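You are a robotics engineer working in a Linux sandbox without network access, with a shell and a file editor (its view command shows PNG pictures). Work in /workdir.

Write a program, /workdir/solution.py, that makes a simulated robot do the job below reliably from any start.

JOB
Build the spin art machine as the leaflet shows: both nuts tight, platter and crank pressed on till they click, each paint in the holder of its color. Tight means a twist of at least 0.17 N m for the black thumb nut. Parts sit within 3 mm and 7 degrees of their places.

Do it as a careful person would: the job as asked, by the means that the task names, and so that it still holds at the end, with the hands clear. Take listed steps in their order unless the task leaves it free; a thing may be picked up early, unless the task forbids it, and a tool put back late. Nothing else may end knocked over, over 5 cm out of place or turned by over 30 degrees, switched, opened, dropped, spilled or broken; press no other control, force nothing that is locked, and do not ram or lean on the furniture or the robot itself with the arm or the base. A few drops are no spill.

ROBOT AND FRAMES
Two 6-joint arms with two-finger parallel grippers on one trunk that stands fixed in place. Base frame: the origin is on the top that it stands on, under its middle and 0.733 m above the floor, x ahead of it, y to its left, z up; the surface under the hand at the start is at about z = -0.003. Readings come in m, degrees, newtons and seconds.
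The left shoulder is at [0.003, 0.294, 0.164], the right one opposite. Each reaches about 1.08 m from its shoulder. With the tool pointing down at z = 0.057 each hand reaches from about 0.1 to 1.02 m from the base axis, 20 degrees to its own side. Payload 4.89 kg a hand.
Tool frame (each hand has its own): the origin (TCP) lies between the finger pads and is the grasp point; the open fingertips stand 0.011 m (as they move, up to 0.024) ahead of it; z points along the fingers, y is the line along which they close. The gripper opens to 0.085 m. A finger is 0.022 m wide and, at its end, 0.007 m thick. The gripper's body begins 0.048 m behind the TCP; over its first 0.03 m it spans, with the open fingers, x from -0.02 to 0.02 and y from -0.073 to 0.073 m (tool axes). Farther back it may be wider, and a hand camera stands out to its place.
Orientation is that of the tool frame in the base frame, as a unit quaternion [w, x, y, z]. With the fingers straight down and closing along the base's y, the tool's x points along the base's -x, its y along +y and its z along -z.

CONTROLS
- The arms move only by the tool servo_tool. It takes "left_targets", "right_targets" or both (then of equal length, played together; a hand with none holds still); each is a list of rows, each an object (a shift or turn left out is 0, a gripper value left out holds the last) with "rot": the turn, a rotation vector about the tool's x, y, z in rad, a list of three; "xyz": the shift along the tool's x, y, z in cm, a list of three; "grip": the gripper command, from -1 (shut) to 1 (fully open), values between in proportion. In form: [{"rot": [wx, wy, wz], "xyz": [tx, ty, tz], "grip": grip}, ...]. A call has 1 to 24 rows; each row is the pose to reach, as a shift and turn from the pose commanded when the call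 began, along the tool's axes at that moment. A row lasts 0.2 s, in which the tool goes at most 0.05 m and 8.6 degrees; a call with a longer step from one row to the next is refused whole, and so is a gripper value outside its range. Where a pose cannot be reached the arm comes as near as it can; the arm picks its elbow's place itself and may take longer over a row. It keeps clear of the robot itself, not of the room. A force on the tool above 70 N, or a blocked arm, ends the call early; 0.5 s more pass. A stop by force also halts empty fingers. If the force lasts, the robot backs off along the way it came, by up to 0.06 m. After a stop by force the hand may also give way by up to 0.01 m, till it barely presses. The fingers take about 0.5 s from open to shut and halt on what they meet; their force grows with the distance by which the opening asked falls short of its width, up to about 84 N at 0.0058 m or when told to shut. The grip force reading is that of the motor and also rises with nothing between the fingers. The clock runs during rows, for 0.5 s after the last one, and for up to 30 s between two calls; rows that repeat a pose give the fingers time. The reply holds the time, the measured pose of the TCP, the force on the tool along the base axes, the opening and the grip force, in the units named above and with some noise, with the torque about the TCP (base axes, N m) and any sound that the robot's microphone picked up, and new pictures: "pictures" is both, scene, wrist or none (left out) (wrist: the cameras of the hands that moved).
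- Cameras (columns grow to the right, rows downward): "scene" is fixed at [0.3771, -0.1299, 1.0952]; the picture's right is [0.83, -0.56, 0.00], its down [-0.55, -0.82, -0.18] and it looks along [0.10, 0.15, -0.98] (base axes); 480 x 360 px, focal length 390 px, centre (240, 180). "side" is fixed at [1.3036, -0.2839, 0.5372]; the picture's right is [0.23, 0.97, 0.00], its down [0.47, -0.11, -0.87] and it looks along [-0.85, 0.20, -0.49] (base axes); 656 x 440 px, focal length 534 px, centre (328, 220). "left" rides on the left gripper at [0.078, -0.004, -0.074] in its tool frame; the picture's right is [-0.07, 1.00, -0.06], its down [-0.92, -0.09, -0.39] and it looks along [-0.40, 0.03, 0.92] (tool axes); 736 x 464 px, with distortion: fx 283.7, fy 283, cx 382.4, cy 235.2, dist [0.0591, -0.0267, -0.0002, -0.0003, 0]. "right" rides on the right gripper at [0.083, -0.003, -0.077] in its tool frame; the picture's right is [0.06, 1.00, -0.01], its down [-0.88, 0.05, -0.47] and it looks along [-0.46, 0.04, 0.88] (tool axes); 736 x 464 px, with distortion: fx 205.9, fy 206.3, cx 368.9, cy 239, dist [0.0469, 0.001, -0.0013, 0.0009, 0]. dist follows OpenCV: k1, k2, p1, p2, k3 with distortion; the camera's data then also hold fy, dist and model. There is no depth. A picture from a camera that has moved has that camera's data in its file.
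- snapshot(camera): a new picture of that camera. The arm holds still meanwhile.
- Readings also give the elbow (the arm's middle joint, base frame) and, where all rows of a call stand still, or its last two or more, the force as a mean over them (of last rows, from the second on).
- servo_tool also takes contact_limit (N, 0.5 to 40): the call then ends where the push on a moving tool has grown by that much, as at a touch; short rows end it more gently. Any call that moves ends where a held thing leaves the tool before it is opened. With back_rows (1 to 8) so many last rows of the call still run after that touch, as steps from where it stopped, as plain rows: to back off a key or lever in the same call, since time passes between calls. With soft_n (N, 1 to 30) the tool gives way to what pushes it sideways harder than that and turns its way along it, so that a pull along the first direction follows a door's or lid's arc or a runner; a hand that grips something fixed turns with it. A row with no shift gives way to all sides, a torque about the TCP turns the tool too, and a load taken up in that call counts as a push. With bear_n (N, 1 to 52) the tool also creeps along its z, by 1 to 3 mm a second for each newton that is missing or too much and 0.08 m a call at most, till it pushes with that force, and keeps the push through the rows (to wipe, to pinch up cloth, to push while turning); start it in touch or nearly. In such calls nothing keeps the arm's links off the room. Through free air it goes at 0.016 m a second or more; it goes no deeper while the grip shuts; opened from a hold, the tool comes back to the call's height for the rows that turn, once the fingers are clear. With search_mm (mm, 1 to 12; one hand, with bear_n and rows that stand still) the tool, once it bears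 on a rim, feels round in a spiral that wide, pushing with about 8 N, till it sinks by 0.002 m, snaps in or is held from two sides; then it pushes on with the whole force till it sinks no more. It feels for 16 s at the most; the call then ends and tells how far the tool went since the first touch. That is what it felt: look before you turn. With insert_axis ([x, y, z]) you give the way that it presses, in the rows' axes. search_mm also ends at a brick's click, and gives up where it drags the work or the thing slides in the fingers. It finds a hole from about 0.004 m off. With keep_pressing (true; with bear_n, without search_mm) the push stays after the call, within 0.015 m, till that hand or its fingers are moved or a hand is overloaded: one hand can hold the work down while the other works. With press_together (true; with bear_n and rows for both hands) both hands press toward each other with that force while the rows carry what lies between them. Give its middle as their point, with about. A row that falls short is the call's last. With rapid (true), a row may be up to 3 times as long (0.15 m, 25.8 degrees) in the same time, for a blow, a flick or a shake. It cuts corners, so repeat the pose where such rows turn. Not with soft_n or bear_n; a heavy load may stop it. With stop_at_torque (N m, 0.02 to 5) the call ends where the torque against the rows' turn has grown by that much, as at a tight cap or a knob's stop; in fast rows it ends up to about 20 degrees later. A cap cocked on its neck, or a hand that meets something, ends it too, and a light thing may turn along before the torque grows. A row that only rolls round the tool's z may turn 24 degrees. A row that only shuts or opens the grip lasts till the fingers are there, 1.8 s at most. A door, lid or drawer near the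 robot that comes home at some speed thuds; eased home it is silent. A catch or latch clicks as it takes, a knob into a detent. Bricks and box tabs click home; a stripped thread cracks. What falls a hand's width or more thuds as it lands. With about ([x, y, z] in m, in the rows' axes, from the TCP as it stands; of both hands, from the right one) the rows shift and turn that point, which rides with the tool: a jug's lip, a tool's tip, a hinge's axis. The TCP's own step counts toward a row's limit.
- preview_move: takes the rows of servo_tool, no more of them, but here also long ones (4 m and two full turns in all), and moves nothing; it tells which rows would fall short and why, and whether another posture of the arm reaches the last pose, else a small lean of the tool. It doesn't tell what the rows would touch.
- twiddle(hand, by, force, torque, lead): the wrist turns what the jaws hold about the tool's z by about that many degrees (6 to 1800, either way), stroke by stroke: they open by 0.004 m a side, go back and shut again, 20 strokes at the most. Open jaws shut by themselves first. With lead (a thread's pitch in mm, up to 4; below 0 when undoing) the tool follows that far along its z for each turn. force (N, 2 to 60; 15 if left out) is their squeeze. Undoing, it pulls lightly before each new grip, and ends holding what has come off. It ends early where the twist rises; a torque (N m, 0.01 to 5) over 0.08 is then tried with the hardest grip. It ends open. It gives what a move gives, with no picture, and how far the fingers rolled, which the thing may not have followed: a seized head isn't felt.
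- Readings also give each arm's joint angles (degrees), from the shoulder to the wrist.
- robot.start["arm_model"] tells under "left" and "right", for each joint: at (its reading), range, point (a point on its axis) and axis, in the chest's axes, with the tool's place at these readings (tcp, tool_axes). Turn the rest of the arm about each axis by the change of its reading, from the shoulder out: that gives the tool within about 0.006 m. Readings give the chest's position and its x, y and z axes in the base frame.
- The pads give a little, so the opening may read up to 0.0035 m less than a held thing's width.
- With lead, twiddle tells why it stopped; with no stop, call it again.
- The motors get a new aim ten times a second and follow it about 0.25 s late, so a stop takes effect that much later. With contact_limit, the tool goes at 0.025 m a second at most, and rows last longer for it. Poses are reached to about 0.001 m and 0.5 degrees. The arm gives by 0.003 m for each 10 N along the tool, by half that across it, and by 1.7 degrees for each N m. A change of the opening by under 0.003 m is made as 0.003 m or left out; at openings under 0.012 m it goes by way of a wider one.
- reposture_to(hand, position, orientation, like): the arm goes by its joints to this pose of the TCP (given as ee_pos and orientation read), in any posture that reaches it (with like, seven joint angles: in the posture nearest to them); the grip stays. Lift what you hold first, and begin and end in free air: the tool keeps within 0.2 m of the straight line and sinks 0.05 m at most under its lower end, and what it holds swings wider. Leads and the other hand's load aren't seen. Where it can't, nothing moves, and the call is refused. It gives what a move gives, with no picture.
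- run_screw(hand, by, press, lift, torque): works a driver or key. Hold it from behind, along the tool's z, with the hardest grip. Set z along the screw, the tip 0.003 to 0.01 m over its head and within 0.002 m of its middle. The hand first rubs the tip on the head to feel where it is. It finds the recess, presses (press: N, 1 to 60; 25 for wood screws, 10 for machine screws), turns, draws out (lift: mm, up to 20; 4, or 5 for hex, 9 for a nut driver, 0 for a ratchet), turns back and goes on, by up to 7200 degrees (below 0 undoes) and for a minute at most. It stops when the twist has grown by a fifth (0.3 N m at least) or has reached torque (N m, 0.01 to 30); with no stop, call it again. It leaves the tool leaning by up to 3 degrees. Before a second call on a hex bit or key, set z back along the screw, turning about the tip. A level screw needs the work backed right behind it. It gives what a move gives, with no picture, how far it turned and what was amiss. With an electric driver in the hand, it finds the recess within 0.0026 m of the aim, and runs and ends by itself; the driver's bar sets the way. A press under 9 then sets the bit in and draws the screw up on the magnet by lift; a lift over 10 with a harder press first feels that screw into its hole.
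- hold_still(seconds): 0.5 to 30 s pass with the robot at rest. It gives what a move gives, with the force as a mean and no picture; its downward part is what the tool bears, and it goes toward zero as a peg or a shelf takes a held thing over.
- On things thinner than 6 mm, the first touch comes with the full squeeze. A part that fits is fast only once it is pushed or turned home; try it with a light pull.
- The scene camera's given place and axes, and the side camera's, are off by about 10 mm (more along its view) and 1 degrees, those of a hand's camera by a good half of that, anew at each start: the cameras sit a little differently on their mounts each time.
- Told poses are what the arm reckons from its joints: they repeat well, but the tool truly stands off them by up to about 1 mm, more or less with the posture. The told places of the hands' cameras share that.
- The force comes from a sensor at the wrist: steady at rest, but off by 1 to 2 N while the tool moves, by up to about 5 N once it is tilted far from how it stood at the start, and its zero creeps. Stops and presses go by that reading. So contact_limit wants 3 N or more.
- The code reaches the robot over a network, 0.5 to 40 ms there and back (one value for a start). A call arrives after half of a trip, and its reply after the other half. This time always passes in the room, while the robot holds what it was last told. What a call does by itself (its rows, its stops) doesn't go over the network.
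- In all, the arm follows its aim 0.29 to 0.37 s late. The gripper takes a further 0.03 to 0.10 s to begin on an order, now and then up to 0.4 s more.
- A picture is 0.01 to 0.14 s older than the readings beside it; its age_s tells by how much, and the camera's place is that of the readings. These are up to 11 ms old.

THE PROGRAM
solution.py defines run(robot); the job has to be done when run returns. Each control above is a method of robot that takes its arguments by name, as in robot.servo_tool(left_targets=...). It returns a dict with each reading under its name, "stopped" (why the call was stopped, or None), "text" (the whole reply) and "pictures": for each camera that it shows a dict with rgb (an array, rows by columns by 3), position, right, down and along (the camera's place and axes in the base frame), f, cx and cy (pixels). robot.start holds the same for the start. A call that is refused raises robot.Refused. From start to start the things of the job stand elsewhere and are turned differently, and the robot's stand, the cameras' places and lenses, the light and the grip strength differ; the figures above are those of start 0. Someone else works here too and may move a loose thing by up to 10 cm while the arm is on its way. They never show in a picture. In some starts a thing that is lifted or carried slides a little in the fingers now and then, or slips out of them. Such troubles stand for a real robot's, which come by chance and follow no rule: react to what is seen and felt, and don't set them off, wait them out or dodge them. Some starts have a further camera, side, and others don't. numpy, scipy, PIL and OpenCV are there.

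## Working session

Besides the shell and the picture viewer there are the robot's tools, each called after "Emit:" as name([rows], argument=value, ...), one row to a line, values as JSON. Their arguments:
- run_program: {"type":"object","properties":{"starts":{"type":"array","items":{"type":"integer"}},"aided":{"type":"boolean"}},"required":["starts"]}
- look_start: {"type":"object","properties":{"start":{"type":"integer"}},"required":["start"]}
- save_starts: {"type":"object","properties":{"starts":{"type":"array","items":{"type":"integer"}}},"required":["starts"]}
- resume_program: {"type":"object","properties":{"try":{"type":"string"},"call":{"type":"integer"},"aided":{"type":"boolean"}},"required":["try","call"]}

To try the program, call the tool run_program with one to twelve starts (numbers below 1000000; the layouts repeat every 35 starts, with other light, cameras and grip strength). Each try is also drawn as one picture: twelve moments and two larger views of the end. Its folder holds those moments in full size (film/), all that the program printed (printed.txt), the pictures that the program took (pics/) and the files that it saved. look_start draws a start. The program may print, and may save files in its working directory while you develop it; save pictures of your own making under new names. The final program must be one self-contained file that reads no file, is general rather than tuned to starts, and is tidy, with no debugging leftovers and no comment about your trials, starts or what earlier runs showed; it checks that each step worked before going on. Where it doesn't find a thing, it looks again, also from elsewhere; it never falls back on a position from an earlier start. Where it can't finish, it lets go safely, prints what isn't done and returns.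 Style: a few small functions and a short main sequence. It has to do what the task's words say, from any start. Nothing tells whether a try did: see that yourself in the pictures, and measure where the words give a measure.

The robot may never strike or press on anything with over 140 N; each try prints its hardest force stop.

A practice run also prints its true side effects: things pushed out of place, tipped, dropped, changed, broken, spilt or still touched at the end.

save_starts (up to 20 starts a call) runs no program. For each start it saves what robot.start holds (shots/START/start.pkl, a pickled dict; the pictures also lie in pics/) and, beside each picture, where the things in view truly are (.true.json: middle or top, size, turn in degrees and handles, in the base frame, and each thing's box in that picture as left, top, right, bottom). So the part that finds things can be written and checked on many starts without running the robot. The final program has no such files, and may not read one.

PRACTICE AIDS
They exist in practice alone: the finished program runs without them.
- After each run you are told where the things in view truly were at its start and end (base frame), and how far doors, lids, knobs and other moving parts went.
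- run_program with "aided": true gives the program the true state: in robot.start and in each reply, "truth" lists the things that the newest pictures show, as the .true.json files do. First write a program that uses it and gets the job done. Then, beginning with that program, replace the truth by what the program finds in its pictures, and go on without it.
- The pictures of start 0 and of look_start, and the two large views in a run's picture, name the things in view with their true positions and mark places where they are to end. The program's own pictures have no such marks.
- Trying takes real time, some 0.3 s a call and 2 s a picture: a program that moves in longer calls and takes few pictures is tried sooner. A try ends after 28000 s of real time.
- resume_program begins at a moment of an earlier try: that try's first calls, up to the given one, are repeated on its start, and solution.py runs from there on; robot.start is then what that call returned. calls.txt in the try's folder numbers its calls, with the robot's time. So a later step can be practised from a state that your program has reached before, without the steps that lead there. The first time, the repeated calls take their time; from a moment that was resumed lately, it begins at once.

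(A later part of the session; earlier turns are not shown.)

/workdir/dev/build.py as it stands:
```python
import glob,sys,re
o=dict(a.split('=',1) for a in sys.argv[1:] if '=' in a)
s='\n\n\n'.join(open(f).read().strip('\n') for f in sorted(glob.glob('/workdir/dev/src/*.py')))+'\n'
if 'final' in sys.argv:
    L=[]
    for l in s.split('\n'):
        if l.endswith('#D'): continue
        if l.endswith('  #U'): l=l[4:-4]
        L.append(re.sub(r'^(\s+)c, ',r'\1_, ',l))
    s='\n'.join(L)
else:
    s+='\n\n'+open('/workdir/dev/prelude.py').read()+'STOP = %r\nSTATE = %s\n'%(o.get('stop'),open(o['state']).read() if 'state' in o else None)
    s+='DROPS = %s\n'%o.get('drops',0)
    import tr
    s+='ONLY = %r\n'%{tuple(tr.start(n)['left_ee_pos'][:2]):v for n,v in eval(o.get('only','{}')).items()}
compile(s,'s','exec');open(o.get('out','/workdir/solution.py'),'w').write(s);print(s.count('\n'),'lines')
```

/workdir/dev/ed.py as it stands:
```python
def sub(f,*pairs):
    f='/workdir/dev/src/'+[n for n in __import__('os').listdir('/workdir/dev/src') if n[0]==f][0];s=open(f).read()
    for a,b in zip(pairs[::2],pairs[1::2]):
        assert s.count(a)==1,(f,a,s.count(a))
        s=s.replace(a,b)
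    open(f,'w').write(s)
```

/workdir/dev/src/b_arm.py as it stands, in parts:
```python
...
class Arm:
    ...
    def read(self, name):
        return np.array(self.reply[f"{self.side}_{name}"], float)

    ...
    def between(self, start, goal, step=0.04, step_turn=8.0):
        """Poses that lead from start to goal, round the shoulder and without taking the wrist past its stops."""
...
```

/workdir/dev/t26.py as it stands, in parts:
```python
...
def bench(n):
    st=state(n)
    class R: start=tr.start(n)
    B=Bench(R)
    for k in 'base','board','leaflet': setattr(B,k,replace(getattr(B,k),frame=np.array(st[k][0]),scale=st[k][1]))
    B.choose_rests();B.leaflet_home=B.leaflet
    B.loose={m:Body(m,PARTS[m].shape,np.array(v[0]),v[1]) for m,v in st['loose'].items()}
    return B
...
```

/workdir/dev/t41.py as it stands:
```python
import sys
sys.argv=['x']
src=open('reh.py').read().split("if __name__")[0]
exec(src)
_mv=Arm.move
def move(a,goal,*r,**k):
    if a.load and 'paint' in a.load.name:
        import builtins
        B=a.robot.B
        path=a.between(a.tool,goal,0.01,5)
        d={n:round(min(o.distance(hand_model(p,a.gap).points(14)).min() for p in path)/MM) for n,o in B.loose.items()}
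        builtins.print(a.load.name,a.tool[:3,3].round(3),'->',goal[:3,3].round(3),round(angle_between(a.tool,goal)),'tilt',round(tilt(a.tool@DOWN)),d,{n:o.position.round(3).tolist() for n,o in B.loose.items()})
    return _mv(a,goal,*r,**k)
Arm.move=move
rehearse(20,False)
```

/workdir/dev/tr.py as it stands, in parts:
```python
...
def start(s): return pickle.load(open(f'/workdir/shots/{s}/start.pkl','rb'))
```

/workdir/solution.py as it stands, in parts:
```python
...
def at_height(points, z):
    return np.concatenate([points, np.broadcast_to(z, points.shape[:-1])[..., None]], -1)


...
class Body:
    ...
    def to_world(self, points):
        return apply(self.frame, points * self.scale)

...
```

```bash
cd /workdir/dev; python - <<'E'
from ed import sub
sub('b', '''            if self.load:
                level = self.between(rise, drop)
                routes += [(price - share, [level[int(share * len(level))], drop]) for share in (0.25, 0.5)]
''', '''            if self.load and z > start[2, 3] + 0.03:
                level = self.between(rise, drop)
                routes += [(price - share, [start, level[int(share * len(level))], drop]) for share in (0.25, 0.5)]
''')
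E
python build.py; python t41.py | cut -c1-150 | head -30;  time bash rh "[13,0,28,2]"
```

```text
1795 lines
red paint [0.683 0.363 0.043] -> [0.683 0.363 0.073] 0 tilt 0 {'yellow paint': 151, 'blue paint': 31} {'yellow paint': [0.492, 0.39, 0.002], 'blue pai
red paint [0.683 0.363 0.073] -> [0.683 0.363 0.123] 0 tilt 0 {'yellow paint': 166, 'blue paint': 43} {'yellow paint': [0.492, 0.39, 0.002], 'blue pai
red paint [0.683 0.363 0.123] -> [ 0.574 -0.158  0.123] 91 tilt 0 {'yellow paint': 189, 'blue paint': 40} {'yellow paint': [0.492, 0.39, 0.002], 'blue
red paint [ 0.574 -0.158  0.123] -> [ 0.574 -0.158  0.095] 0 tilt 0 {'yellow paint': 477, 'blue paint': 399} {'yellow paint': [0.492, 0.39, 0.002], 'b
red paint [ 0.574 -0.158  0.095] -> [ 0.508 -0.159  0.095] 0 tilt 0 {'yellow paint': 477, 'blue paint': 401} {'yellow paint': [0.492, 0.39, 0.002], 'b
red paint [ 0.508 -0.159  0.095] -> [ 0.508 -0.159  0.081] 0 tilt 0 {'yellow paint': 475, 'blue paint': 412} {'yellow paint': [0.492, 0.39, 0.002], 'b
red paint [ 0.508 -0.159  0.081] -> [ 0.508 -0.159  0.079] 0 tilt 0 {'yellow paint': 475, 'blue paint': 412} {'yellow paint': [0.492, 0.39, 0.002], 'b
red paint [ 0.508 -0.159  0.079] -> [ 0.508 -0.159  0.057] 0 tilt 0 {'yellow paint': 469, 'blue paint': 407} {'yellow paint': [0.492, 0.39, 0.002], 'b
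yellow paint [0.484 0.432 0.018] -> [0.484 0.432 0.048] 0 tilt 55 {'blue paint': 196} {'blue paint': [0.678, 0.293, 0.003]}
yellow paint [0.484 0.432 0.048] -> [0.484 0.432 0.073] 0 tilt 55 {'blue paint': 197} {'blue paint': [0.678, 0.293, 0.003]}
yellow paint [0.484 0.432 0.073] -> [ 0.585 -0.104  0.097] 142 tilt 55 {'blue paint': 20} {'blue paint': [0.678, 0.293, 0.003]}
yellow paint [ 0.585 -0.104  0.097] -> [ 0.519 -0.105  0.097] 0 tilt 35 {'blue paint': 272} {'blue paint': [0.678, 0.293, 0.003]}
yellow paint [ 0.519 -0.105  0.097] -> [ 0.519 -0.105  0.083] 0 tilt 35 {'blue paint': 275} {'blue paint': [0.678, 0.293, 0.003]}
yellow paint [ 0.519 -0.105  0.083] -> [ 0.519 -0.105  0.081] 0 tilt 35 {'blue paint': 275} {'blue paint': [0.678, 0.293, 0.003]}
yellow paint [ 0.519 -0.105  0.081] -> [ 0.519 -0.105  0.059] 0 tilt 35 {'blue paint': 269} {'blue paint': [0.678, 0.293, 0.003]}
blue paint [0.678 0.293 0.043] -> [0.678 0.293 0.073] 0 tilt 0 {} {}
blue paint [0.678 0.293 0.073] -> [ 0.573 -0.073  0.095] 1 tilt 0 {} {}
blue paint [ 0.573 -0.073  0.095] -> [ 0.507 -0.074  0.095] 0 tilt 0 {} {}
blue paint [ 0.507 -0.074  0.095] -> [ 0.507 -0.074  0.081] 0 tilt 0 {} {}
blue paint [ 0.507 -0.074  0.081] -> [ 0.507 -0.074  0.079] 0 tilt 0 {} {}
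blue paint [ 0.507 -0.074  0.079] -> [ 0.507 -0.074  0.057] 0 tilt 0 {} {}
## 20 The spin art machine is built. 1119 s robot, 74 cpu
   crank grasp crank at [ 0.7086 -0.3779 0.0126] tilt 99 left cost 42.3 pitch 90 tooltilt 58 gripz 6.6 crowd 0.5 leaf 0
   crank set down crank [ 0.664 -0.228 0.011] cost 34.7 tilt 90 tooltilt 54
   redpain along cost 106 -100.3
   yellowp along cost 106 -55.2
   bluepai along cost 106 -10.0
## 13 The spin art machine is built. 1127 s robot, 53 cpu
   redpain along cost 106 200.0
   redpain along cost 106 -100.3
   yellowp set down yellow paint [0.476 0.204 0.017] cost 34.4 tilt 90 tooltilt 0
   yellowp along cost 106 200.0
   yellowp along cost 106 -55.2
   bluepai along cost 106 -10.0
## 28 The spin art machine is built. 1108 s robot, 50 cpu
   redpain along cost 106 200.0
   redpain along cost 106 -100.3
   yellowp along cost 106 200.0
   yellowp along cost 106 -55.2
   bluepai set down blue paint [0.602 0.245 0.021] cost 34.7 tilt 90 tooltilt 20
   bluepai l travel<inspect<locate<locate<pick {blue paint: (1, 6)}
   bluepai along cost 106 -10.0
## 0 The spin art machine is built. 1215 s robot, 94 cpu
   crank grasp crank at [ 0.8002 -0.3026 0.0175] tilt 86 left cost 38.7 pitch 90 tooltilt 27 gripz 16.6 crowd 0.0 leaf 0
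   crank set down crank [ 0.678 -0.276 0.018] cost 33.9 tilt 90 tooltilt 24
   redpain along cost 106 200.0
   redpain along cost 106 -100.3
   yellowp along cost 106 200.0
   yellowp route cost 100 z 0.16 1
   yellowp along cost 106 -55.2
   bluepai along cost 106 -10.0
## 2 The spin art machine is built. 1154 s robot, 59 cpu
   redpain along cost 106 -100.3
   yellowp along cost 106 -55.2
   bluepai set down blue paint [0.708 0.157 0.015] cost 34.1 tilt 90 tooltilt 20
   bluepai along cost 106 -10.0
real	2m32.884s
user	4m10.698s
sys	0m2.628s
```

```bash
cd /workdir/dev; python - <<'E'
from ed import sub
sub('f', '''    spots = bench.board.to_world(at_height(bench.random.uniform(-1, 1, (600, 2)) * (370, 115), 0))
''', '''    shares = bench.random.uniform(-1, 1, (600, 2))
    spots = bench.board.to_world(at_height(shares * (370, 115), 0))
''', '''axis=1) - 100 * room
''', '''axis=1) - 100 * room + 2 * abs(shares[:, 1])
''')
E
python build.py; bash rh "[2,20,19,5]" | grep -v along; cp -r src src_bak7; python build.py final; awk 'length>120' ../solution.py | wc -l; grep -n -E "log\(|#D|#U|hook" ../solution.py | grep -v np.log; python -m pyflakes ../solution.py; head -30 ../solution.py
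```

```text
1796 lines
## 2 The spin art machine is built. 1133 s robot, 55 cpu
   bluepai set down blue paint [0.618 0.191 0.015] cost 34.7 tilt 90 tooltilt 20
## 19 The spin art machine is built. 1123 s robot, 82 cpu
   firstnu r travel<hold_base<tighten {arm: (-9, 0)}
   firstnu r travel<tighten {arm: (-7, 0)}
   crank grasp crank at [ 0.7522 -0.4018 0.0101] tilt 90 left cost 38.2 pitch 90 tooltilt 50 gripz 6.6 crowd 0.0 leaf 0
   crank set down crank [ 0.673 -0.28 0.013] cost 35.2 tilt 90 tooltilt 54
## 20 The spin art machine is built. 1137 s robot, 77 cpu
   crank grasp crank at [ 0.7086 -0.3779 0.0126] tilt 99 left cost 42.3 pitch 90 tooltilt 58 gripz 6.6 crowd 0.5 leaf 0
   crank set down crank [ 0.593 -0.335 0.011] cost 35.1 tilt 90 tooltilt 54
## 5 The spin art machine is built. 1094 s robot, 84 cpu
   crank set down crank [ 0.668 -0.223 0.014] cost 34.2 tilt 90 tooltilt 20
1668 lines
0
"""Builds the spin art machine: gears, bridge, nuts, splash guard, platter, crank and paints.

Every part is a small solid model. The hand cameras are calibrated on the machine's base, parts are found by colour
and fitted to their edges in several pictures, and each step is checked by sight and touch before the next one.
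Lengths are in m and angles in degrees unless a name or comment says otherwise. Poses are 4 x 4 matrices.
"""
import itertools
from contextlib import suppress
from copy import copy
from dataclasses import dataclass, field, replace
from functools import cached_property, lru_cache

import cv2
import numpy as np
from scipy.spatial.transform import Rotation

MM = 0.001
X, Y, Z = np.eye(3)
norm, inverse = np.linalg.norm, np.linalg.inv


class Trouble(Exception):
    """A step did not work."""


class Hopeless(Exception):
    """A step is not worth another try."""
# ---------------------------------------------------------------- poses
python3.13: No module named pyflakes
```

Emit:
run_program(starts=[211,213,214,217,221,222,224,225,229,231,234,243])

```text
start 211: the program ran to its end; ended at 1318 s after 562 calls; force stops 0; side effects: none; picture: runs/022_start211/film.png
truly, at the start (base frame, m): spin art base middle [0.513, -0.049, 0.036], turned 89.0 degrees; purple gear middle [0.715, -0.01, 0.032], turned -29.0 degrees; green gear middle [0.418, -0.24, 0.019], turned 26.0 degrees; orange gear middle [0.707, -0.458, 0.032], turned 51.0 degrees; gear bridge middle [0.662, -0.052, 0.009], turned 88.0 degrees; splash guard middle [0.48, 0.222, 0.018], turned 164.0 degrees; red paint dropper middle [0.414, 0.095, 0.032], turned -43.0 degrees; yellow paint dropper middle [0.397, 0.051, 0.032], turned -10.0 degrees; blue paint dropper middle [0.695, 0.287, 0.032], turned -112.0 degrees; black thumb nut middle [0.44, -0.395, 0.012], turned 77.0 degrees; black thumb nut middle [0.459, 0.305, 0.012], turned 98.0 degrees; white platter middle [0.681, 0.353, 0.016], turned -159.0 degrees; red crank middle [0.641, -0.339, 0.012], turned -153.0 degrees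; spin art leaflet middle [0.206, -0.103, 0.125], turned 78.0 degrees; grey work board middle [0.558, -0.05, -0.002], turned 89.0 degrees
truly, at the end (base frame, m): spin art base middle [0.512, -0.048, 0.036], turned 90.0 degrees; purple gear middle [0.493, 0.003, 0.047], turned -71.0 degrees; green gear middle [0.493, -0.048, 0.033], turned 149.0 degrees; orange gear middle [0.493, -0.098, 0.047], turned 125.0 degrees; gear bridge middle [0.494, -0.047, 0.053], turned -90.0 degrees; splash guard middle [0.494, 0.003, 0.072], turned -136.0 degrees; red paint dropper middle [0.56, -0.141, 0.047], turned 46.0 degrees; yellow paint dropper middle [0.559, -0.099, 0.047], turned 169.0 degrees; blue paint dropper middle [0.56, -0.057, 0.047], turned 173.0 degrees; black thumb nut middle [0.492, -0.175, 0.065], turned -130.0 degrees; black thumb nut middle [0.494, 0.079, 0.065], turned 10.0 degrees; white platter middle [0.493, 0.003, 0.079], turned -10.0 degrees; red crank middle [0.494, -0.084, 0.083], turned 89.0 degrees
The spin art machine is built.

start 213: the simulator could not run this start; take another

start 214: the simulator could not run this start; take another

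start 217: the program ran to its end; ended at 1336 s after 528 calls; force stops 0; side effects: none; picture: runs/022_start217/film.png
truly, at the start (base frame, m): spin art base middle [0.549, 0.009, 0.044], turned 94.0 degrees; purple gear middle [0.765, -0.272, 0.039], turned -94.0 degrees; green gear middle [0.51, -0.336, 0.025], turned 144.0 degrees; orange gear middle [0.698, -0.408, 0.039], turned -170.0 degrees; gear bridge middle [0.698, 0.02, 0.015], turned 93.0 degrees; splash guard middle [0.494, 0.252, 0.025], turned -122.0 degrees; red paint dropper middle [0.498, 0.432, 0.039], turned 39.0 degrees; yellow paint dropper middle [0.747, 0.12, 0.039], turned -91.0 degrees; blue paint dropper middle [0.666, 0.432, 0.039], turned -105.0 degrees; black thumb nut middle [0.575, -0.287, 0.018], turned -174.0 degrees; black thumb nut middle [0.577, 0.44, 0.018], turned 108.0 degrees; white platter middle [0.537, 0.369, 0.023], turned 94.0 degrees; red crank middle [0.47, -0.244, 0.019], turned 86.0 degrees; grey work board middle [0.593, 0.012, 0.004], turned 94.0 degrees; spin art leaflet middle [0.274, 0.068, 0.131], turned 91.0 degrees
truly, at the end (base frame, m): spin art base middle [0.549, 0.009, 0.044], turned 95.0 degrees; purple gear middle [0.526, 0.059, 0.055], turned 26.0 degrees; green gear middle [0.53, 0.007, 0.041], turned 164.0 degrees; orange gear middle [0.534, -0.045, 0.055], turned 13.0 degrees; gear bridge middle [0.53, 0.007, 0.061], turned -86.0 degrees; splash guard middle [0.526, 0.059, 0.081], turned -119.0 degrees; red paint dropper middle [0.607, -0.084, 0.055], turned -107.0 degrees; yellow paint dropper middle [0.604, -0.04, 0.055], turned -102.0 degrees; blue paint dropper middle [0.6, 0.003, 0.055], turned -145.0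 degrees; black thumb nut middle [0.54, -0.124, 0.074], turned -171.0 degrees; black thumb nut middle [0.519, 0.139, 0.074], turned -66.0 degrees; white platter middle [0.526, 0.059, 0.089], turned 128.0 degrees; red crank middle [0.532, -0.03, 0.092], turned 96.0 degrees
Trying again: the bridge has moved
The spin art machine is built.

start 221: the simulator could not run this start; take another

start 222: the program ran to its end; ended at 1228 s after 531 calls; force stops 0; side effects: none; picture: runs/022_start222/film.png
truly, at the start (base frame, m): spin art base middle [0.528, 0.032, 0.036], turned 93.0 degrees; purple gear middle [0.525, -0.358, 0.032], turned -96.0 degrees; green gear middle [0.742, -0.285, 0.017], turned 126.0 degrees; orange gear middle [0.427, -0.199, 0.032], turned 99.0 degrees; gear bridge middle [0.678, 0.04, 0.007], turned 92.0 degrees; splash guard middle [0.475, 0.266, 0.017], turned 127.0 degrees; red paint dropper middle [0.746, 0.236, 0.02], turned -39.0 degrees; yellow paint dropper middle [0.534, 0.476, 0.02], turned 152.0 degrees; blue paint dropper middle [0.656, 0.372, 0.032], turned -21.0 degrees; black thumb nut middle [0.487, -0.299, 0.01], turned -23.0 degrees; black thumb nut middle [0.76, 0.157, 0.002], turned 89.0 degrees; white platter middle [0.465, 0.387, 0.015], turned -139.0 degrees; red crank middle [0.701, -0.358, 0.011], turned -148.0 degrees; grey work board middle [0.573, 0.035, -0.004], turned 93.0 degrees; spin art leaflet middle [0.226, 0.016, 0.123], turned 85.0 degrees
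truly, at the end (base frame, m): spin art base middle [0.528, 0.033, 0.036], turned 93.0 degrees; purple gear middle [0.505, 0.086, 0.047], turned 92.0 degrees; green gear middle [0.509, 0.032, 0.033], turned -126.0 degrees; orange gear middle [0.512, -0.022, 0.047], turned -3.0 degrees; gear bridge middle [0.508, 0.032, 0.054], turned -87.0 degrees; splash guard middle [0.505, 0.085, 0.074], turned 146.0 degrees; red paint dropper middle [0.585, -0.063, 0.047], turned -66.0 degrees; yellow paint dropper middle [0.582, -0.018, 0.047], turned -55.0 degrees; blue paint dropper middle [0.58, 0.025, 0.047], turned 27.0 degrees; black thumb nut middle [0.516, -0.103, 0.067], turned 63.0 degrees; black thumb nut middle [0.501, 0.166, 0.067], turned -30.0 degrees; white platter middle [0.505, 0.086, 0.082], turned -30.0 degrees; red crank middle [0.511, -0.006, 0.086], turned 94.0 degrees
The spin art machine is built.

start 224: the program ran to its end; ended at 1377 s after 571 calls; force stops 0; side effects: none; picture: runs/022_start224/film.png
truly, at the start (base frame, m): spin art base middle [0.491, -0.017, 0.035], turned 96.0 degrees; purple gear middle [0.569, -0.429, 0.031], turned 64.0 degrees; green gear middle [0.401, -0.345, 0.017], turned -93.0 degrees; orange gear middle [0.555, -0.357, 0.031], turned 103.0 degrees; gear bridge middle [0.64, -0.002, 0.008], turned 95.0 degrees; splash guard middle [0.422, 0.237, 0.017], turned -150.0 degrees; red paint dropper middle [0.626, 0.394, 0.031], turned -17.0 degrees; yellow paint dropper middle [0.565, 0.383, 0.031], turned -102.0 degrees; blue paint dropper middle [0.602, 0.31, 0.031], turned 42.0 degrees; black thumb nut middle [0.681, -0.292, 0.01], turned 159.0 degrees; black thumb nut middle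 [0.669, 0.212, 0.01], turned -175.0 degrees; white platter middle [0.422, 0.388, 0.015], turned 150.0 degrees; red crank middle [0.684, -0.362, 0.011], turned 111.0 degrees; grey work board middle [0.536, -0.012, -0.003], turned 96.0 degrees; spin art leaflet middle [0.185, -0.035, 0.124], turned 98.0 degrees
truly, at the end (base frame, m): spin art base middle [0.492, -0.015, 0.035], turned 99.0 degrees; purple gear middle [0.466, 0.033, 0.046], turned -124.0 degrees; green gear middle [0.474, -0.017, 0.032], turned -177.0 degrees; orange gear middle [0.482, -0.068, 0.046], turned 109.0 degrees; gear bridge middle [0.474, -0.017, 0.052], turned 99.0 degrees; splash guard middle [0.466, 0.033, 0.071], turned -95.0 degrees; red paint dropper middle [0.554, -0.099, 0.046], turned -40.0 degrees; yellow paint dropper middle [0.548, -0.058, 0.046], turned -49.0 degrees; blue paint dropper middle [0.541, -0.016, 0.046], turned -99.0 degrees; black thumb nut middle [0.493, -0.144, 0.064], turned -119.0 degrees; black thumb nut middle [0.455, 0.109, 0.064], turned -78.0 degrees; white platter middle [0.466, 0.033, 0.079], turned -36.0 degrees; red crank middle [0.479, -0.053, 0.082], turned 99.0 degrees
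The spin art machine is built.

start 225: the program ran to its end; ended at 1387 s after 574 calls; force stops 0; side effects: none; picture: runs/022_start225/film.png
truly, at the start (base frame, m): spin art base middle [0.482, -0.011, 0.044], turned 92.0 degrees; purple gear middle [0.662, -0.336, 0.039], turned 119.0 degrees; green gear middle [0.414, -0.295, 0.026], turned 57.0 degrees; orange gear middle [0.482, -0.412, 0.039], turned -92.0 degrees; gear bridge middle [0.632, -0.005, 0.016], turned 91.0 degrees; splash guard middle [0.411, 0.275, 0.025], turned -98.0 degrees; red paint dropper middle [0.65, 0.387, 0.039], turned -18.0 degrees; yellow paint dropper middle [0.548, 0.217, 0.039], turned 92.0 degrees; blue paint dropper middle [0.678, 0.105, 0.039], turned -113.0 degrees; black thumb nut middle [0.693, -0.152, 0.019], turned -72.0 degrees; black thumb nut middle [0.672, 0.291, 0.019], turned 160.0 degrees; white platter middle [0.559, 0.387, 0.023], turned 88.0 degrees; red crank middle [0.676, -0.286, 0.019], turned 73.0 degrees; grey work board middle [0.527, -0.009, 0.005], turned 92.0 degrees
truly, at the end (base frame, m): spin art base middle [0.479, -0.016, 0.044], turned 89.0 degrees; purple gear middle [0.461, 0.036, 0.054], turned 81.0 degrees; green gear middle [0.46, -0.016, 0.041], turned 21.0 degrees; orange gear middle [0.46, -0.067, 0.054], turned -50.0 degrees; gear bridge middle [0.46, -0.015, 0.061], turned -91.0 degrees; splash guard middle [0.462, 0.036, 0.08], turned -70.0 degrees; red paint dropper middle [0.527, -0.111, 0.054], turned 86.0 degrees; yellow paint dropper middle [0.527, -0.069, 0.054], turned -13.0 degrees; blue paint dropper middle [0.528, -0.025, 0.054], turned 113.0 degrees; black thumb nut middle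 [0.458, -0.144, 0.073], turned -4.0 degrees; black thumb nut middle [0.462, 0.114, 0.073], turned -69.0 degrees; white platter middle [0.461, 0.036, 0.088], turned 116.0 degrees; red crank middle [0.46, -0.052, 0.091], turned 88.0 degrees
The spin art machine is built.

start 229: the program ran to its end; ended at 1339 s after 549 calls; force stops 0; side effects: none; picture: runs/022_start229/film.png
truly, at the start (base frame, m): spin art base middle [0.413, -0.123, 0.037], turned 137.0 degrees; purple gear middle [0.537, 0.043, 0.033], turned 36.0 degrees; green gear middle [0.146, 0.187, 0.02], turned 168.0 degrees; orange gear middle [0.684, -0.338, 0.033], turned 144.0 degrees; gear bridge middle [0.516, -0.014, 0.01], turned 136.0 degrees; splash guard middle [0.205, 0.003, 0.019], turned 40.0 degrees; red paint dropper middle [0.206, 0.273, 0.033], turned -124.0 degrees; yellow paint dropper middle [0.125, 0.041, 0.033], turned -175.0 degrees; blue paint dropper middle [0.286, 0.19, 0.033], turned 96.0 degrees; black thumb nut middle [0.77, -0.194, 0.013], turned 116.0 degrees; black thumb nut middle [0.413, 0.195, 0.001], turned 74.0 degrees; white platter middle [0.531, -0.391, 0.017], turned 171.0 degrees; red crank middle [0.757, -0.379, 0.011], turned 125.0 degrees; spin art leaflet middle [0.176, -0.242, 0.126], turned 129.0 degrees; grey work board middle [0.444, -0.09, -0.001], turned 137.0 degrees
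truly, at the end (base frame, m): spin art base middle [0.413, -0.123, 0.037], turned 137.0 degrees; purple gear middle [0.362, -0.102, 0.048], turned -21.0 degrees; green gear middle [0.4, -0.136, 0.035], turned -77.0 degrees; orange gear middle [0.438, -0.171, 0.048], turned 148.0 degrees; gear bridge middle [0.401, -0.137, 0.055], turned 137.0 degrees; splash guard middle [0.363, -0.102, 0.073], turned -107.0 degrees; red paint dropper middle [0.515, -0.15, 0.048], turned 58.0 degrees; yellow paint dropper middle [0.484, -0.123, 0.048], turned -98.0 degrees; blue paint dropper middle [0.453, -0.093, 0.048], turned 128.0 degrees; black thumb nut middle [0.494, -0.224, 0.067], turned -174.0 degrees; black thumb nut middle [0.306, -0.049, 0.067], turned 41.0 degrees; white platter middle [0.362, -0.102, 0.081], turned 98.0 degrees; red crank middle [0.427, -0.161, 0.085], turned 136.0 degrees
The spin art machine is built.

start 231: the program ran to its end; ended at 1288 s after 520 calls; force stops 0; side effects: none; picture: runs/022_start231/film.png
truly, at the start (base frame, m): spin art base middle [0.487, -0.028, 0.037], turned 83.0 degrees; purple gear middle [0.594, -0.338, 0.033], turned 156.0 degrees; green gear middle [0.367, -0.338, 0.019], turned 52.0 degrees; orange gear middle [0.614, -0.45, 0.033], turned -77.0 degrees; gear bridge middle [0.636, -0.046, 0.009], turned 82.0 degrees; splash guard middle [0.465, 0.215, 0.019], turned -140.0 degrees; red paint dropper middle [0.591, 0.371, 0.033], turned -52.0 degrees; yellow paint dropper middle [0.728, 0.335, 0.033], turned -106.0 degrees; blue paint dropper middle [0.773, 0.069, 0.004], turned 78.0 degrees; black thumb nut middle [0.578, -0.218, 0.012], turned 117.0 degrees; black thumb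 nut middle [0.663, 0.357, 0.012], turned -96.0 degrees; white platter middle [0.487, 0.37, 0.017], turned 19.0 degrees; red crank middle [0.706, -0.14, 0.009], turned -83.0 degrees; grey work board middle [0.531, -0.034, -0.002], turned 83.0 degrees; spin art leaflet middle [0.238, 0.029, 0.125], turned 80.0 degrees
truly, at the end (base frame, m): spin art base middle [0.487, -0.029, 0.037], turned 84.0 degrees; purple gear middle [0.474, 0.025, 0.048], turned -153.0 degrees; green gear middle [0.468, -0.027, 0.034], turned -91.0 degrees; orange gear middle [0.463, -0.078, 0.048], turned 125.0 degrees; gear bridge middle [0.469, -0.027, 0.055], turned 84.0 degrees; splash guard middle [0.474, 0.025, 0.074], turned -85.0 degrees; red paint dropper middle [0.526, -0.128, 0.048], turned -59.0 degrees; yellow paint dropper middle [0.531, -0.087, 0.048], turned 69.0 degrees; blue paint dropper middle [0.536, -0.044, 0.048], turned 162.0 degrees; black thumb nut middle [0.454, -0.156, 0.067], turned 123.0 degrees; black thumb nut middle [0.483, 0.103, 0.067], turned -66.0 degrees; white platter middle [0.474, 0.025, 0.081], turned -107.0 degrees; red crank middle [0.466, -0.063, 0.085], turned 77.0 degrees
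The spin art machine is built.

start 234: the program ran to its end; ended at 1332 s after 551 calls; force stops 0; side effects: none; picture: runs/022_start234/film.png
truly, at the start (base frame, m): spin art base middle [0.516, -0.045, 0.037], turned 83.0 degrees; purple gear middle [0.695, -0.316, 0.033], turned 60.0 degrees; green gear middle [0.391, -0.336, 0.018], turned 134.0 degrees; orange gear middle [0.642, -0.469, 0.033], turned -53.0 degrees; gear bridge middle [0.664, -0.063, 0.008], turned 82.0 degrees; splash guard middle [0.504, 0.225, 0.018], turned 29.0 degrees; red paint dropper middle [0.67, 0.286, 0.033], turned -82.0 degrees; yellow paint dropper middle [0.46, 0.318, 0.033], turned -168.0 degrees; blue paint dropper middle [0.49, 0.381, 0.033], turned -102.0 degrees; black thumb nut middle [0.477, -0.315, 0.011], turned -117.0 degrees; black thumb nut middle [0.744, 0.112, 0.011], turned -139.0 degrees; white platter middle [0.641, 0.393, 0.012], turned -177.0 degrees; red crank middle [0.712, -0.236, 0.006], turned -39.0 degrees; grey work board middle [0.56, -0.051, -0.003], turned 83.0 degrees
truly, at the end (base frame, m): spin art base middle [0.515, -0.041, 0.037], turned 84.0 degrees; purple gear middle [0.5, 0.014, 0.049], turned 107.0 degrees; green gear middle [0.495, -0.039, 0.034], turned -120.0 degrees; orange gear middle [0.49, -0.093, 0.049], turned -29.0 degrees; gear bridge middle [0.495, -0.04, 0.055], turned 84.0 degrees; splash guard middle [0.5, 0.014, 0.075], turned 68.0 degrees; red paint dropper middle [0.556, -0.144, 0.049], turned -73.0 degrees; yellow paint dropper middle [0.56, -0.101, 0.049], turned 81.0 degrees; blue paint dropper middle [0.565, -0.056, 0.049], turned 117.0 degrees; black thumb nut middle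 [0.482, -0.174, 0.068], turned 48.0 degrees; black thumb nut middle [0.509, 0.095, 0.068], turned 55.0 degrees; white platter middle [0.5, 0.014, 0.083], turned 15.0 degrees; red crank middle [0.492, -0.077, 0.087], turned 83.0 degrees
Trying again: the orange gear has moved
The spin art machine is built.

start 243: the program ran to its end; ended at 1186 s after 499 calls; force stops 0; side effects: none; picture: runs/022_start243/film.png
truly, at the start (base frame, m): spin art base middle [0.517, -0.038, 0.039], turned 85.0 degrees; purple gear middle [0.394, -0.259, 0.035], turned -97.0 degrees; green gear middle [0.463, -0.315, 0.021], turned -110.0 degrees; orange gear middle [0.508, -0.489, 0.023], turned 74.0 degrees; gear bridge middle [0.667, -0.05, 0.01], turned 84.0 degrees; splash guard middle [0.496, 0.222, 0.02], turned 112.0 degrees; red paint dropper middle [0.469, 0.3, 0.035], turned -107.0 degrees; yellow paint dropper middle [0.648, 0.403, 0.023], turned 95.0 degrees; blue paint dropper middle [0.735, 0.139, 0.035], turned -93.0 degrees; black thumb nut middle [0.716, -0.409, 0.001], turned 112.0 degrees; black thumb nut middle [0.748, 0.284, 0.013], turned -171.0 degrees; white platter middle [0.65, 0.336, 0.018], turned 171.0 degrees; red crank middle [0.624, -0.409, 0.014], turned -134.0 degrees; grey work board middle [0.562, -0.042, 0.0], turned 85.0 degrees; spin art leaflet middle [0.239, 0.057, 0.126], turned 77.0 degrees
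truly, at the end (base frame, m): spin art base middle [0.514, -0.037, 0.039], turned 84.0 degrees; purple gear middle [0.5, 0.017, 0.05], turned -135.0 degrees; green gear middle [0.495, -0.036, 0.036], turned 166.0 degrees; orange gear middle [0.489, -0.088, 0.05], turned -113.0 degrees; gear bridge middle [0.495, -0.035, 0.057], turned 84.0 degrees; splash guard middle [0.501, 0.017, 0.076], turned 122.0 degrees; red paint dropper middle [0.554, -0.138, 0.05], turned 172.0 degrees; yellow paint dropper middle [0.559, -0.096, 0.05], turned 59.0 degrees; blue paint dropper middle [0.564, -0.052, 0.05], turned 6.0 degrees; black thumb nut middle [0.481, -0.167, 0.069], turned -118.0 degrees; black thumb nut middle [0.509, 0.096, 0.069], turned 149.0 degrees; white platter middle [0.5, 0.017, 0.084], turned -166.0 degrees; red crank middle [0.491, -0.073, 0.088], turned 85.0 degrees
The spin art machine is built.
```

View /workdir/runs/022_start231/film.png

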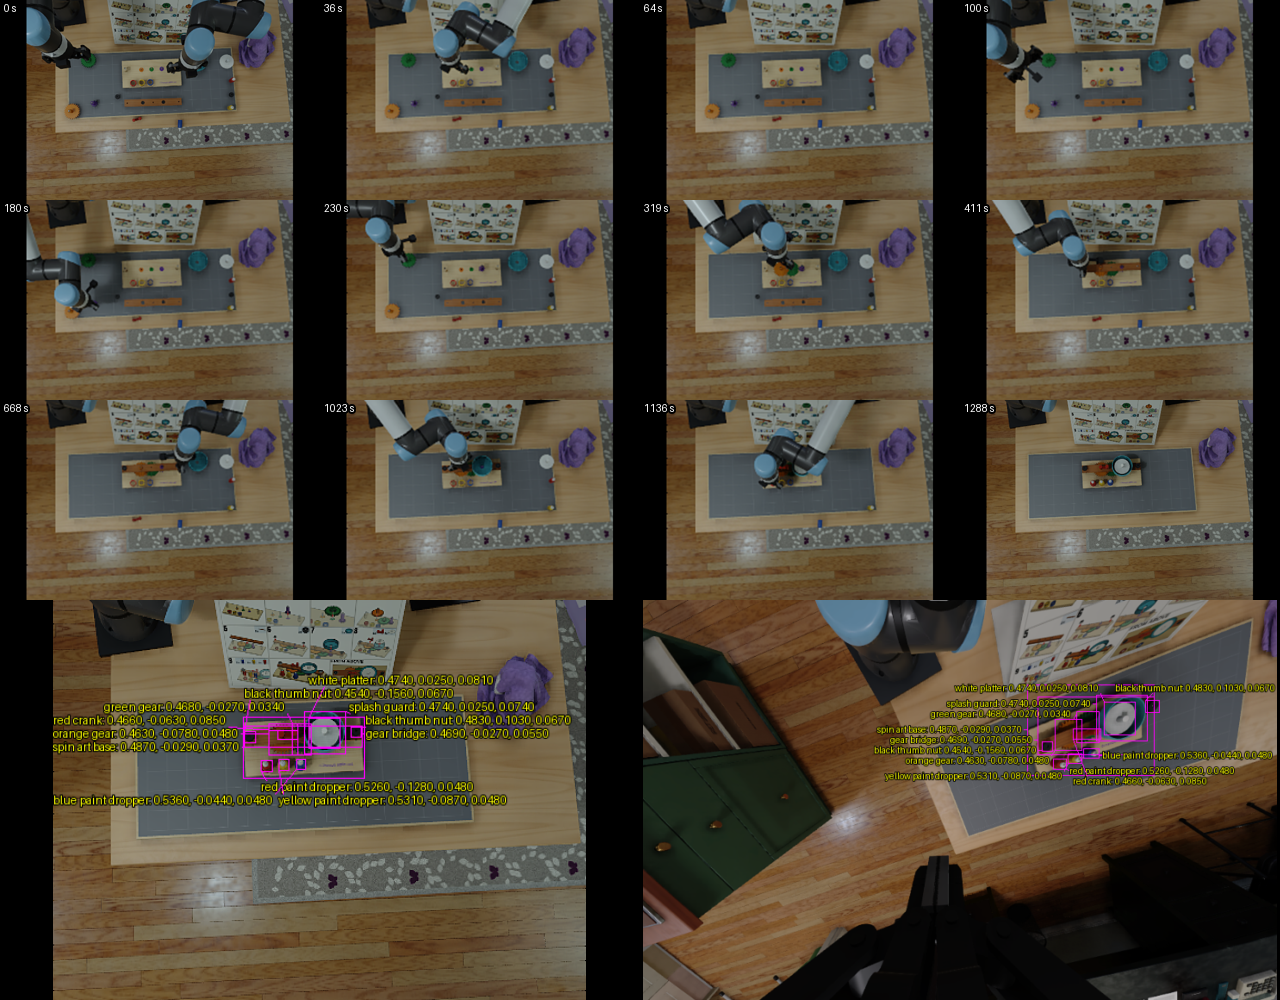

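```bash
cd /workdir; ls runs/022_start231 runs/022_start231/film; ls runs/022_start231/pics | tail -30; ls runs/022_start213 runs/022_start214 runs/022_start221
```

```text
runs/022_start231:
calls.txt
film
film.png
pics
printed.txt
solution.py

runs/022_start231/film:
00_0s.png
01_36s.png
02_64s.png
03_100s.png
04_180s.png
05_230s.png
06_319s.png
07_411s.png
08_668s.png
09_1023s.png
10_1136s.png
11_1288s.png
516_left.json
516_left.png
523_left.json
523_left.png
525_left.json
525_left.png
529_left.json
529_left.png
531_left.json
531_left.png
533_left.json
533_left.png
535_left.json
535_left.png
545_left.json
545_left.png
547_left.json
547_left.png
549_left.json
549_left.png
552_left.json
552_left.png
559_left.json
559_left.png
561_left.json
561_left.png
569_left.json
569_left.png
571_left.json
571_left.png
runs/022_start213:
pics
printed.txt
solution.py

runs/022_start214:
pics
printed.txt
solution.py

runs/022_start221:
pics
printed.txt
solution.py
```

```bash
cd /workdir; for s in 213 214 221; do echo $s $(ls runs/022_start$s/pics | wc -l) $(ls runs/022_start$s/pics | tail -1); ls -l --time-style=full-iso runs/022_start$s/pics | tail -1; cat runs/022_start$s/printed.txt; done; ls -l --time-style=full-iso runs/022_start231/pics | sed -n '2p;$p'
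python - <<'E'
import glob,cv2,numpy as np
ims=[]
for s in 211,217,222,224,225,229,231,234,243:
    f=sorted(glob.glob(f'/workdir/runs/022_start{s}/pics/*.png'))[-2]
    im=cv2.imread(f)[0:330,130:630].copy();cv2.putText(im,str(s),(5,20),0,.7,(0,255,255),2);ims.append(im)
cv2.imwrite('/workdir/dev/v.png',np.vstack([np.hstack(ims[i:i+3]) for i in (0,3,6)]))
E
```

```text
213 246 487_left.png
-rw-r--r-- 1 agent agent 417331 1970-01-01 00:00:00.000000000 +0000 487_left.png
214 236 453_right.png
-rw-r--r-- 1 agent agent 461701 1970-01-01 00:00:00.000000000 +0000 453_right.png
221 228 446_right.png
-rw-r--r-- 1 agent agent 461345 1970-01-01 00:00:00.000000000 +0000 446_right.png
-rw-r--r-- 1 agent agent    277 1970-01-01 00:00:00.000000000 +0000 000_left.json
-rw-r--r-- 1 agent agent 468380 1970-01-01 00:00:00.000000000 +0000 571_left.png
```

View /workdir/dev/v.png

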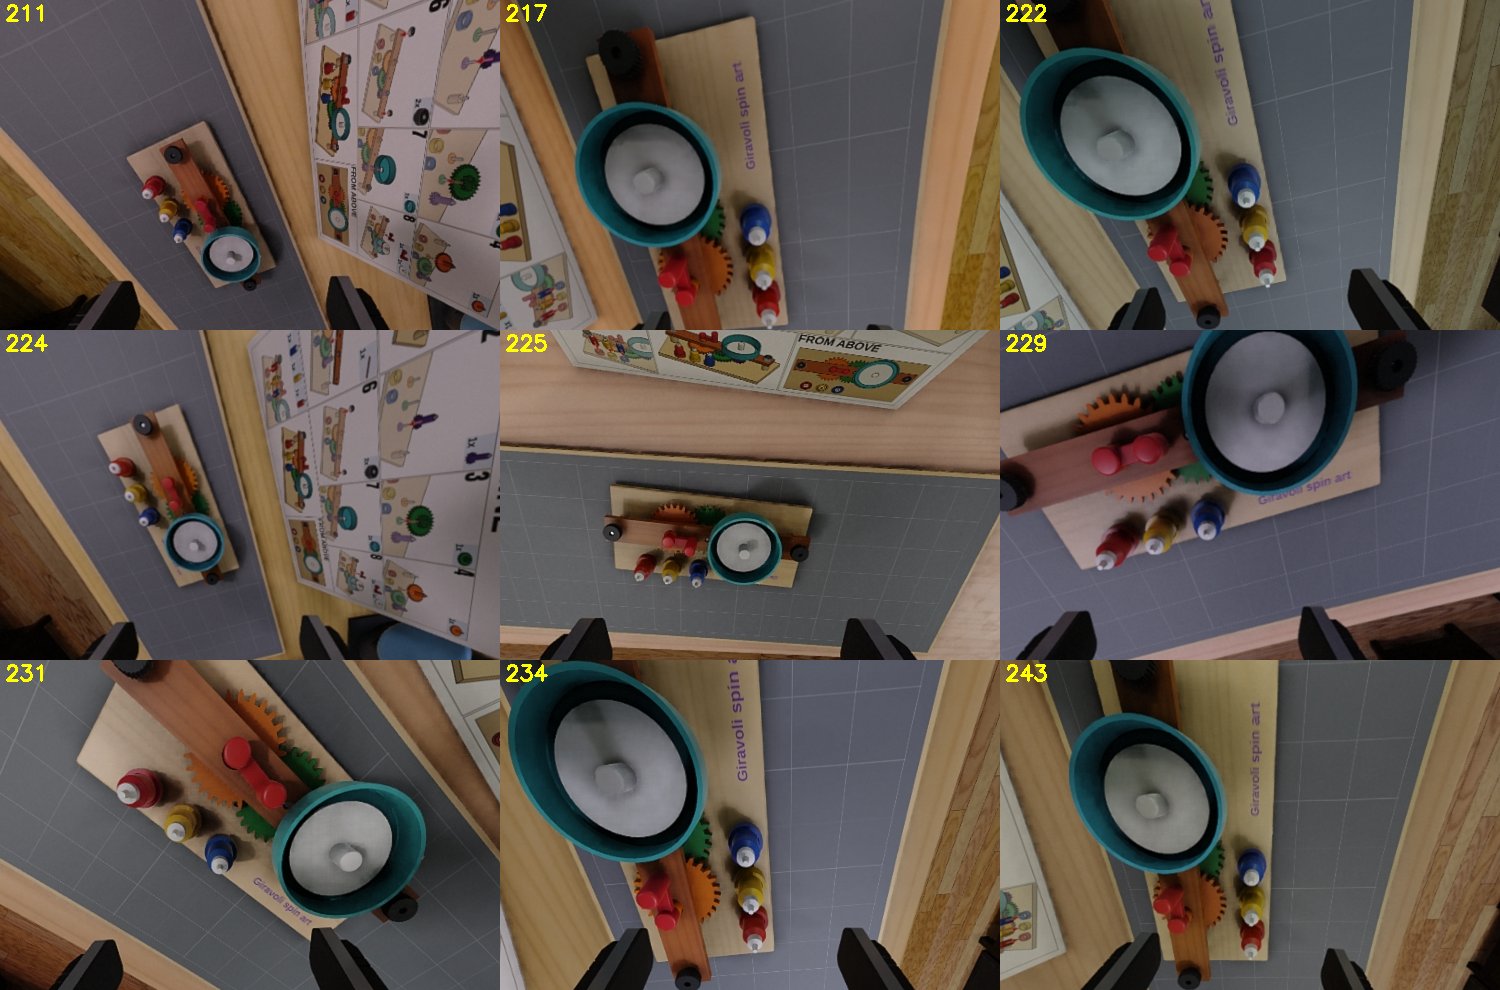

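```bash
cd /workdir; python - <<'E'
import glob,cv2,numpy as np,json
rows=[]
for s in 213,214,221:
    ims=[]
    fs=sorted(glob.glob(f'/workdir/runs/022_start{s}/pics/*.png'))
    print(s,[f.split('/')[-1][:-4] for f in fs[-14:]])
    for f in fs[-5],fs[-3],fs[-1]:
        im=cv2.imread(f)[0:400,130:630].copy();cv2.putText(im,str(s)+' '+f.split('/')[-1],(5,20),0,.7,(0,255,255),2);ims.append(im)
    rows.append(np.hstack(ims))
    print(open(fs[-1][:-3]+'json').read()[:600])
cv2.imwrite('/workdir/dev/v.png',np.vstack(rows))
E
for d in runs/0*_start*; do [ -f $d/calls.txt ] || echo nocalls $d; done
```

```text
213 ['431_right', '445_right', '447_right', '449_right', '451_right', '456_right', '458_right', '465_right', '467_right', '469_right', '480_left', '482_left', '484_left', '487_left']
{"position": [0.4469, 0.2995, 0.1456], "right": [-0.0936, 0.9953, -0.024], "down": [0.9246, 0.0958, 0.3687], "along": [0.3693, 0.0122, -0.9292], "f": 210.1, "cx": 362.4, "cy": 225.3, "fy": 210.0, "dist": [0.0713, -0.0136, -0.0021, 0.0002, 0], "model": "radial", "age_s": 0.018}
214 ['401_right', '403_right', '414_right', '416_right', '418_right', '420_right', '430_right', '432_right', '434_right', '437_right', '447_right', '449_right', '451_right', '453_right']
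{"position": [0.4517, -0.2725, 0.1032], "right": [0.1019, 0.9916, -0.0785], "down": [0.6114, -0.0002, 0.7914], "along": [0.7848, -0.1287, -0.6063], "f": 246.4, "cx": 367.3, "cy": 225.7, "fy": 245.7, "dist": [0.0503, -0.0184, -0.0012, 0.0, 0], "model": "radial", "age_s": 0.023}
221 ['391_left', '394_left', '396_left', '398_left', '400_left', '416_right', '418_right', '420_right', '424_left', '431_left', '434_left', '441_left', '443_left', '446_right']
{"position": [0.434, -0.0867, 0.2174], "right": [-0.3682, 0.925, 0.0942], "down": [0.8784, 0.3129, 0.3612], "along": [0.3046, 0.2157, -0.9277], "f": 259.2, "cx": 379.7, "cy": 230.9, "fy": 258.3, "dist": [0.063, -0.0211, -0.0013, 0.0007, 0], "model": "radial", "age_s": 0.048}
nocalls runs/003_start4
nocalls runs/022_start213
nocalls runs/022_start214
nocalls runs/022_start221
```

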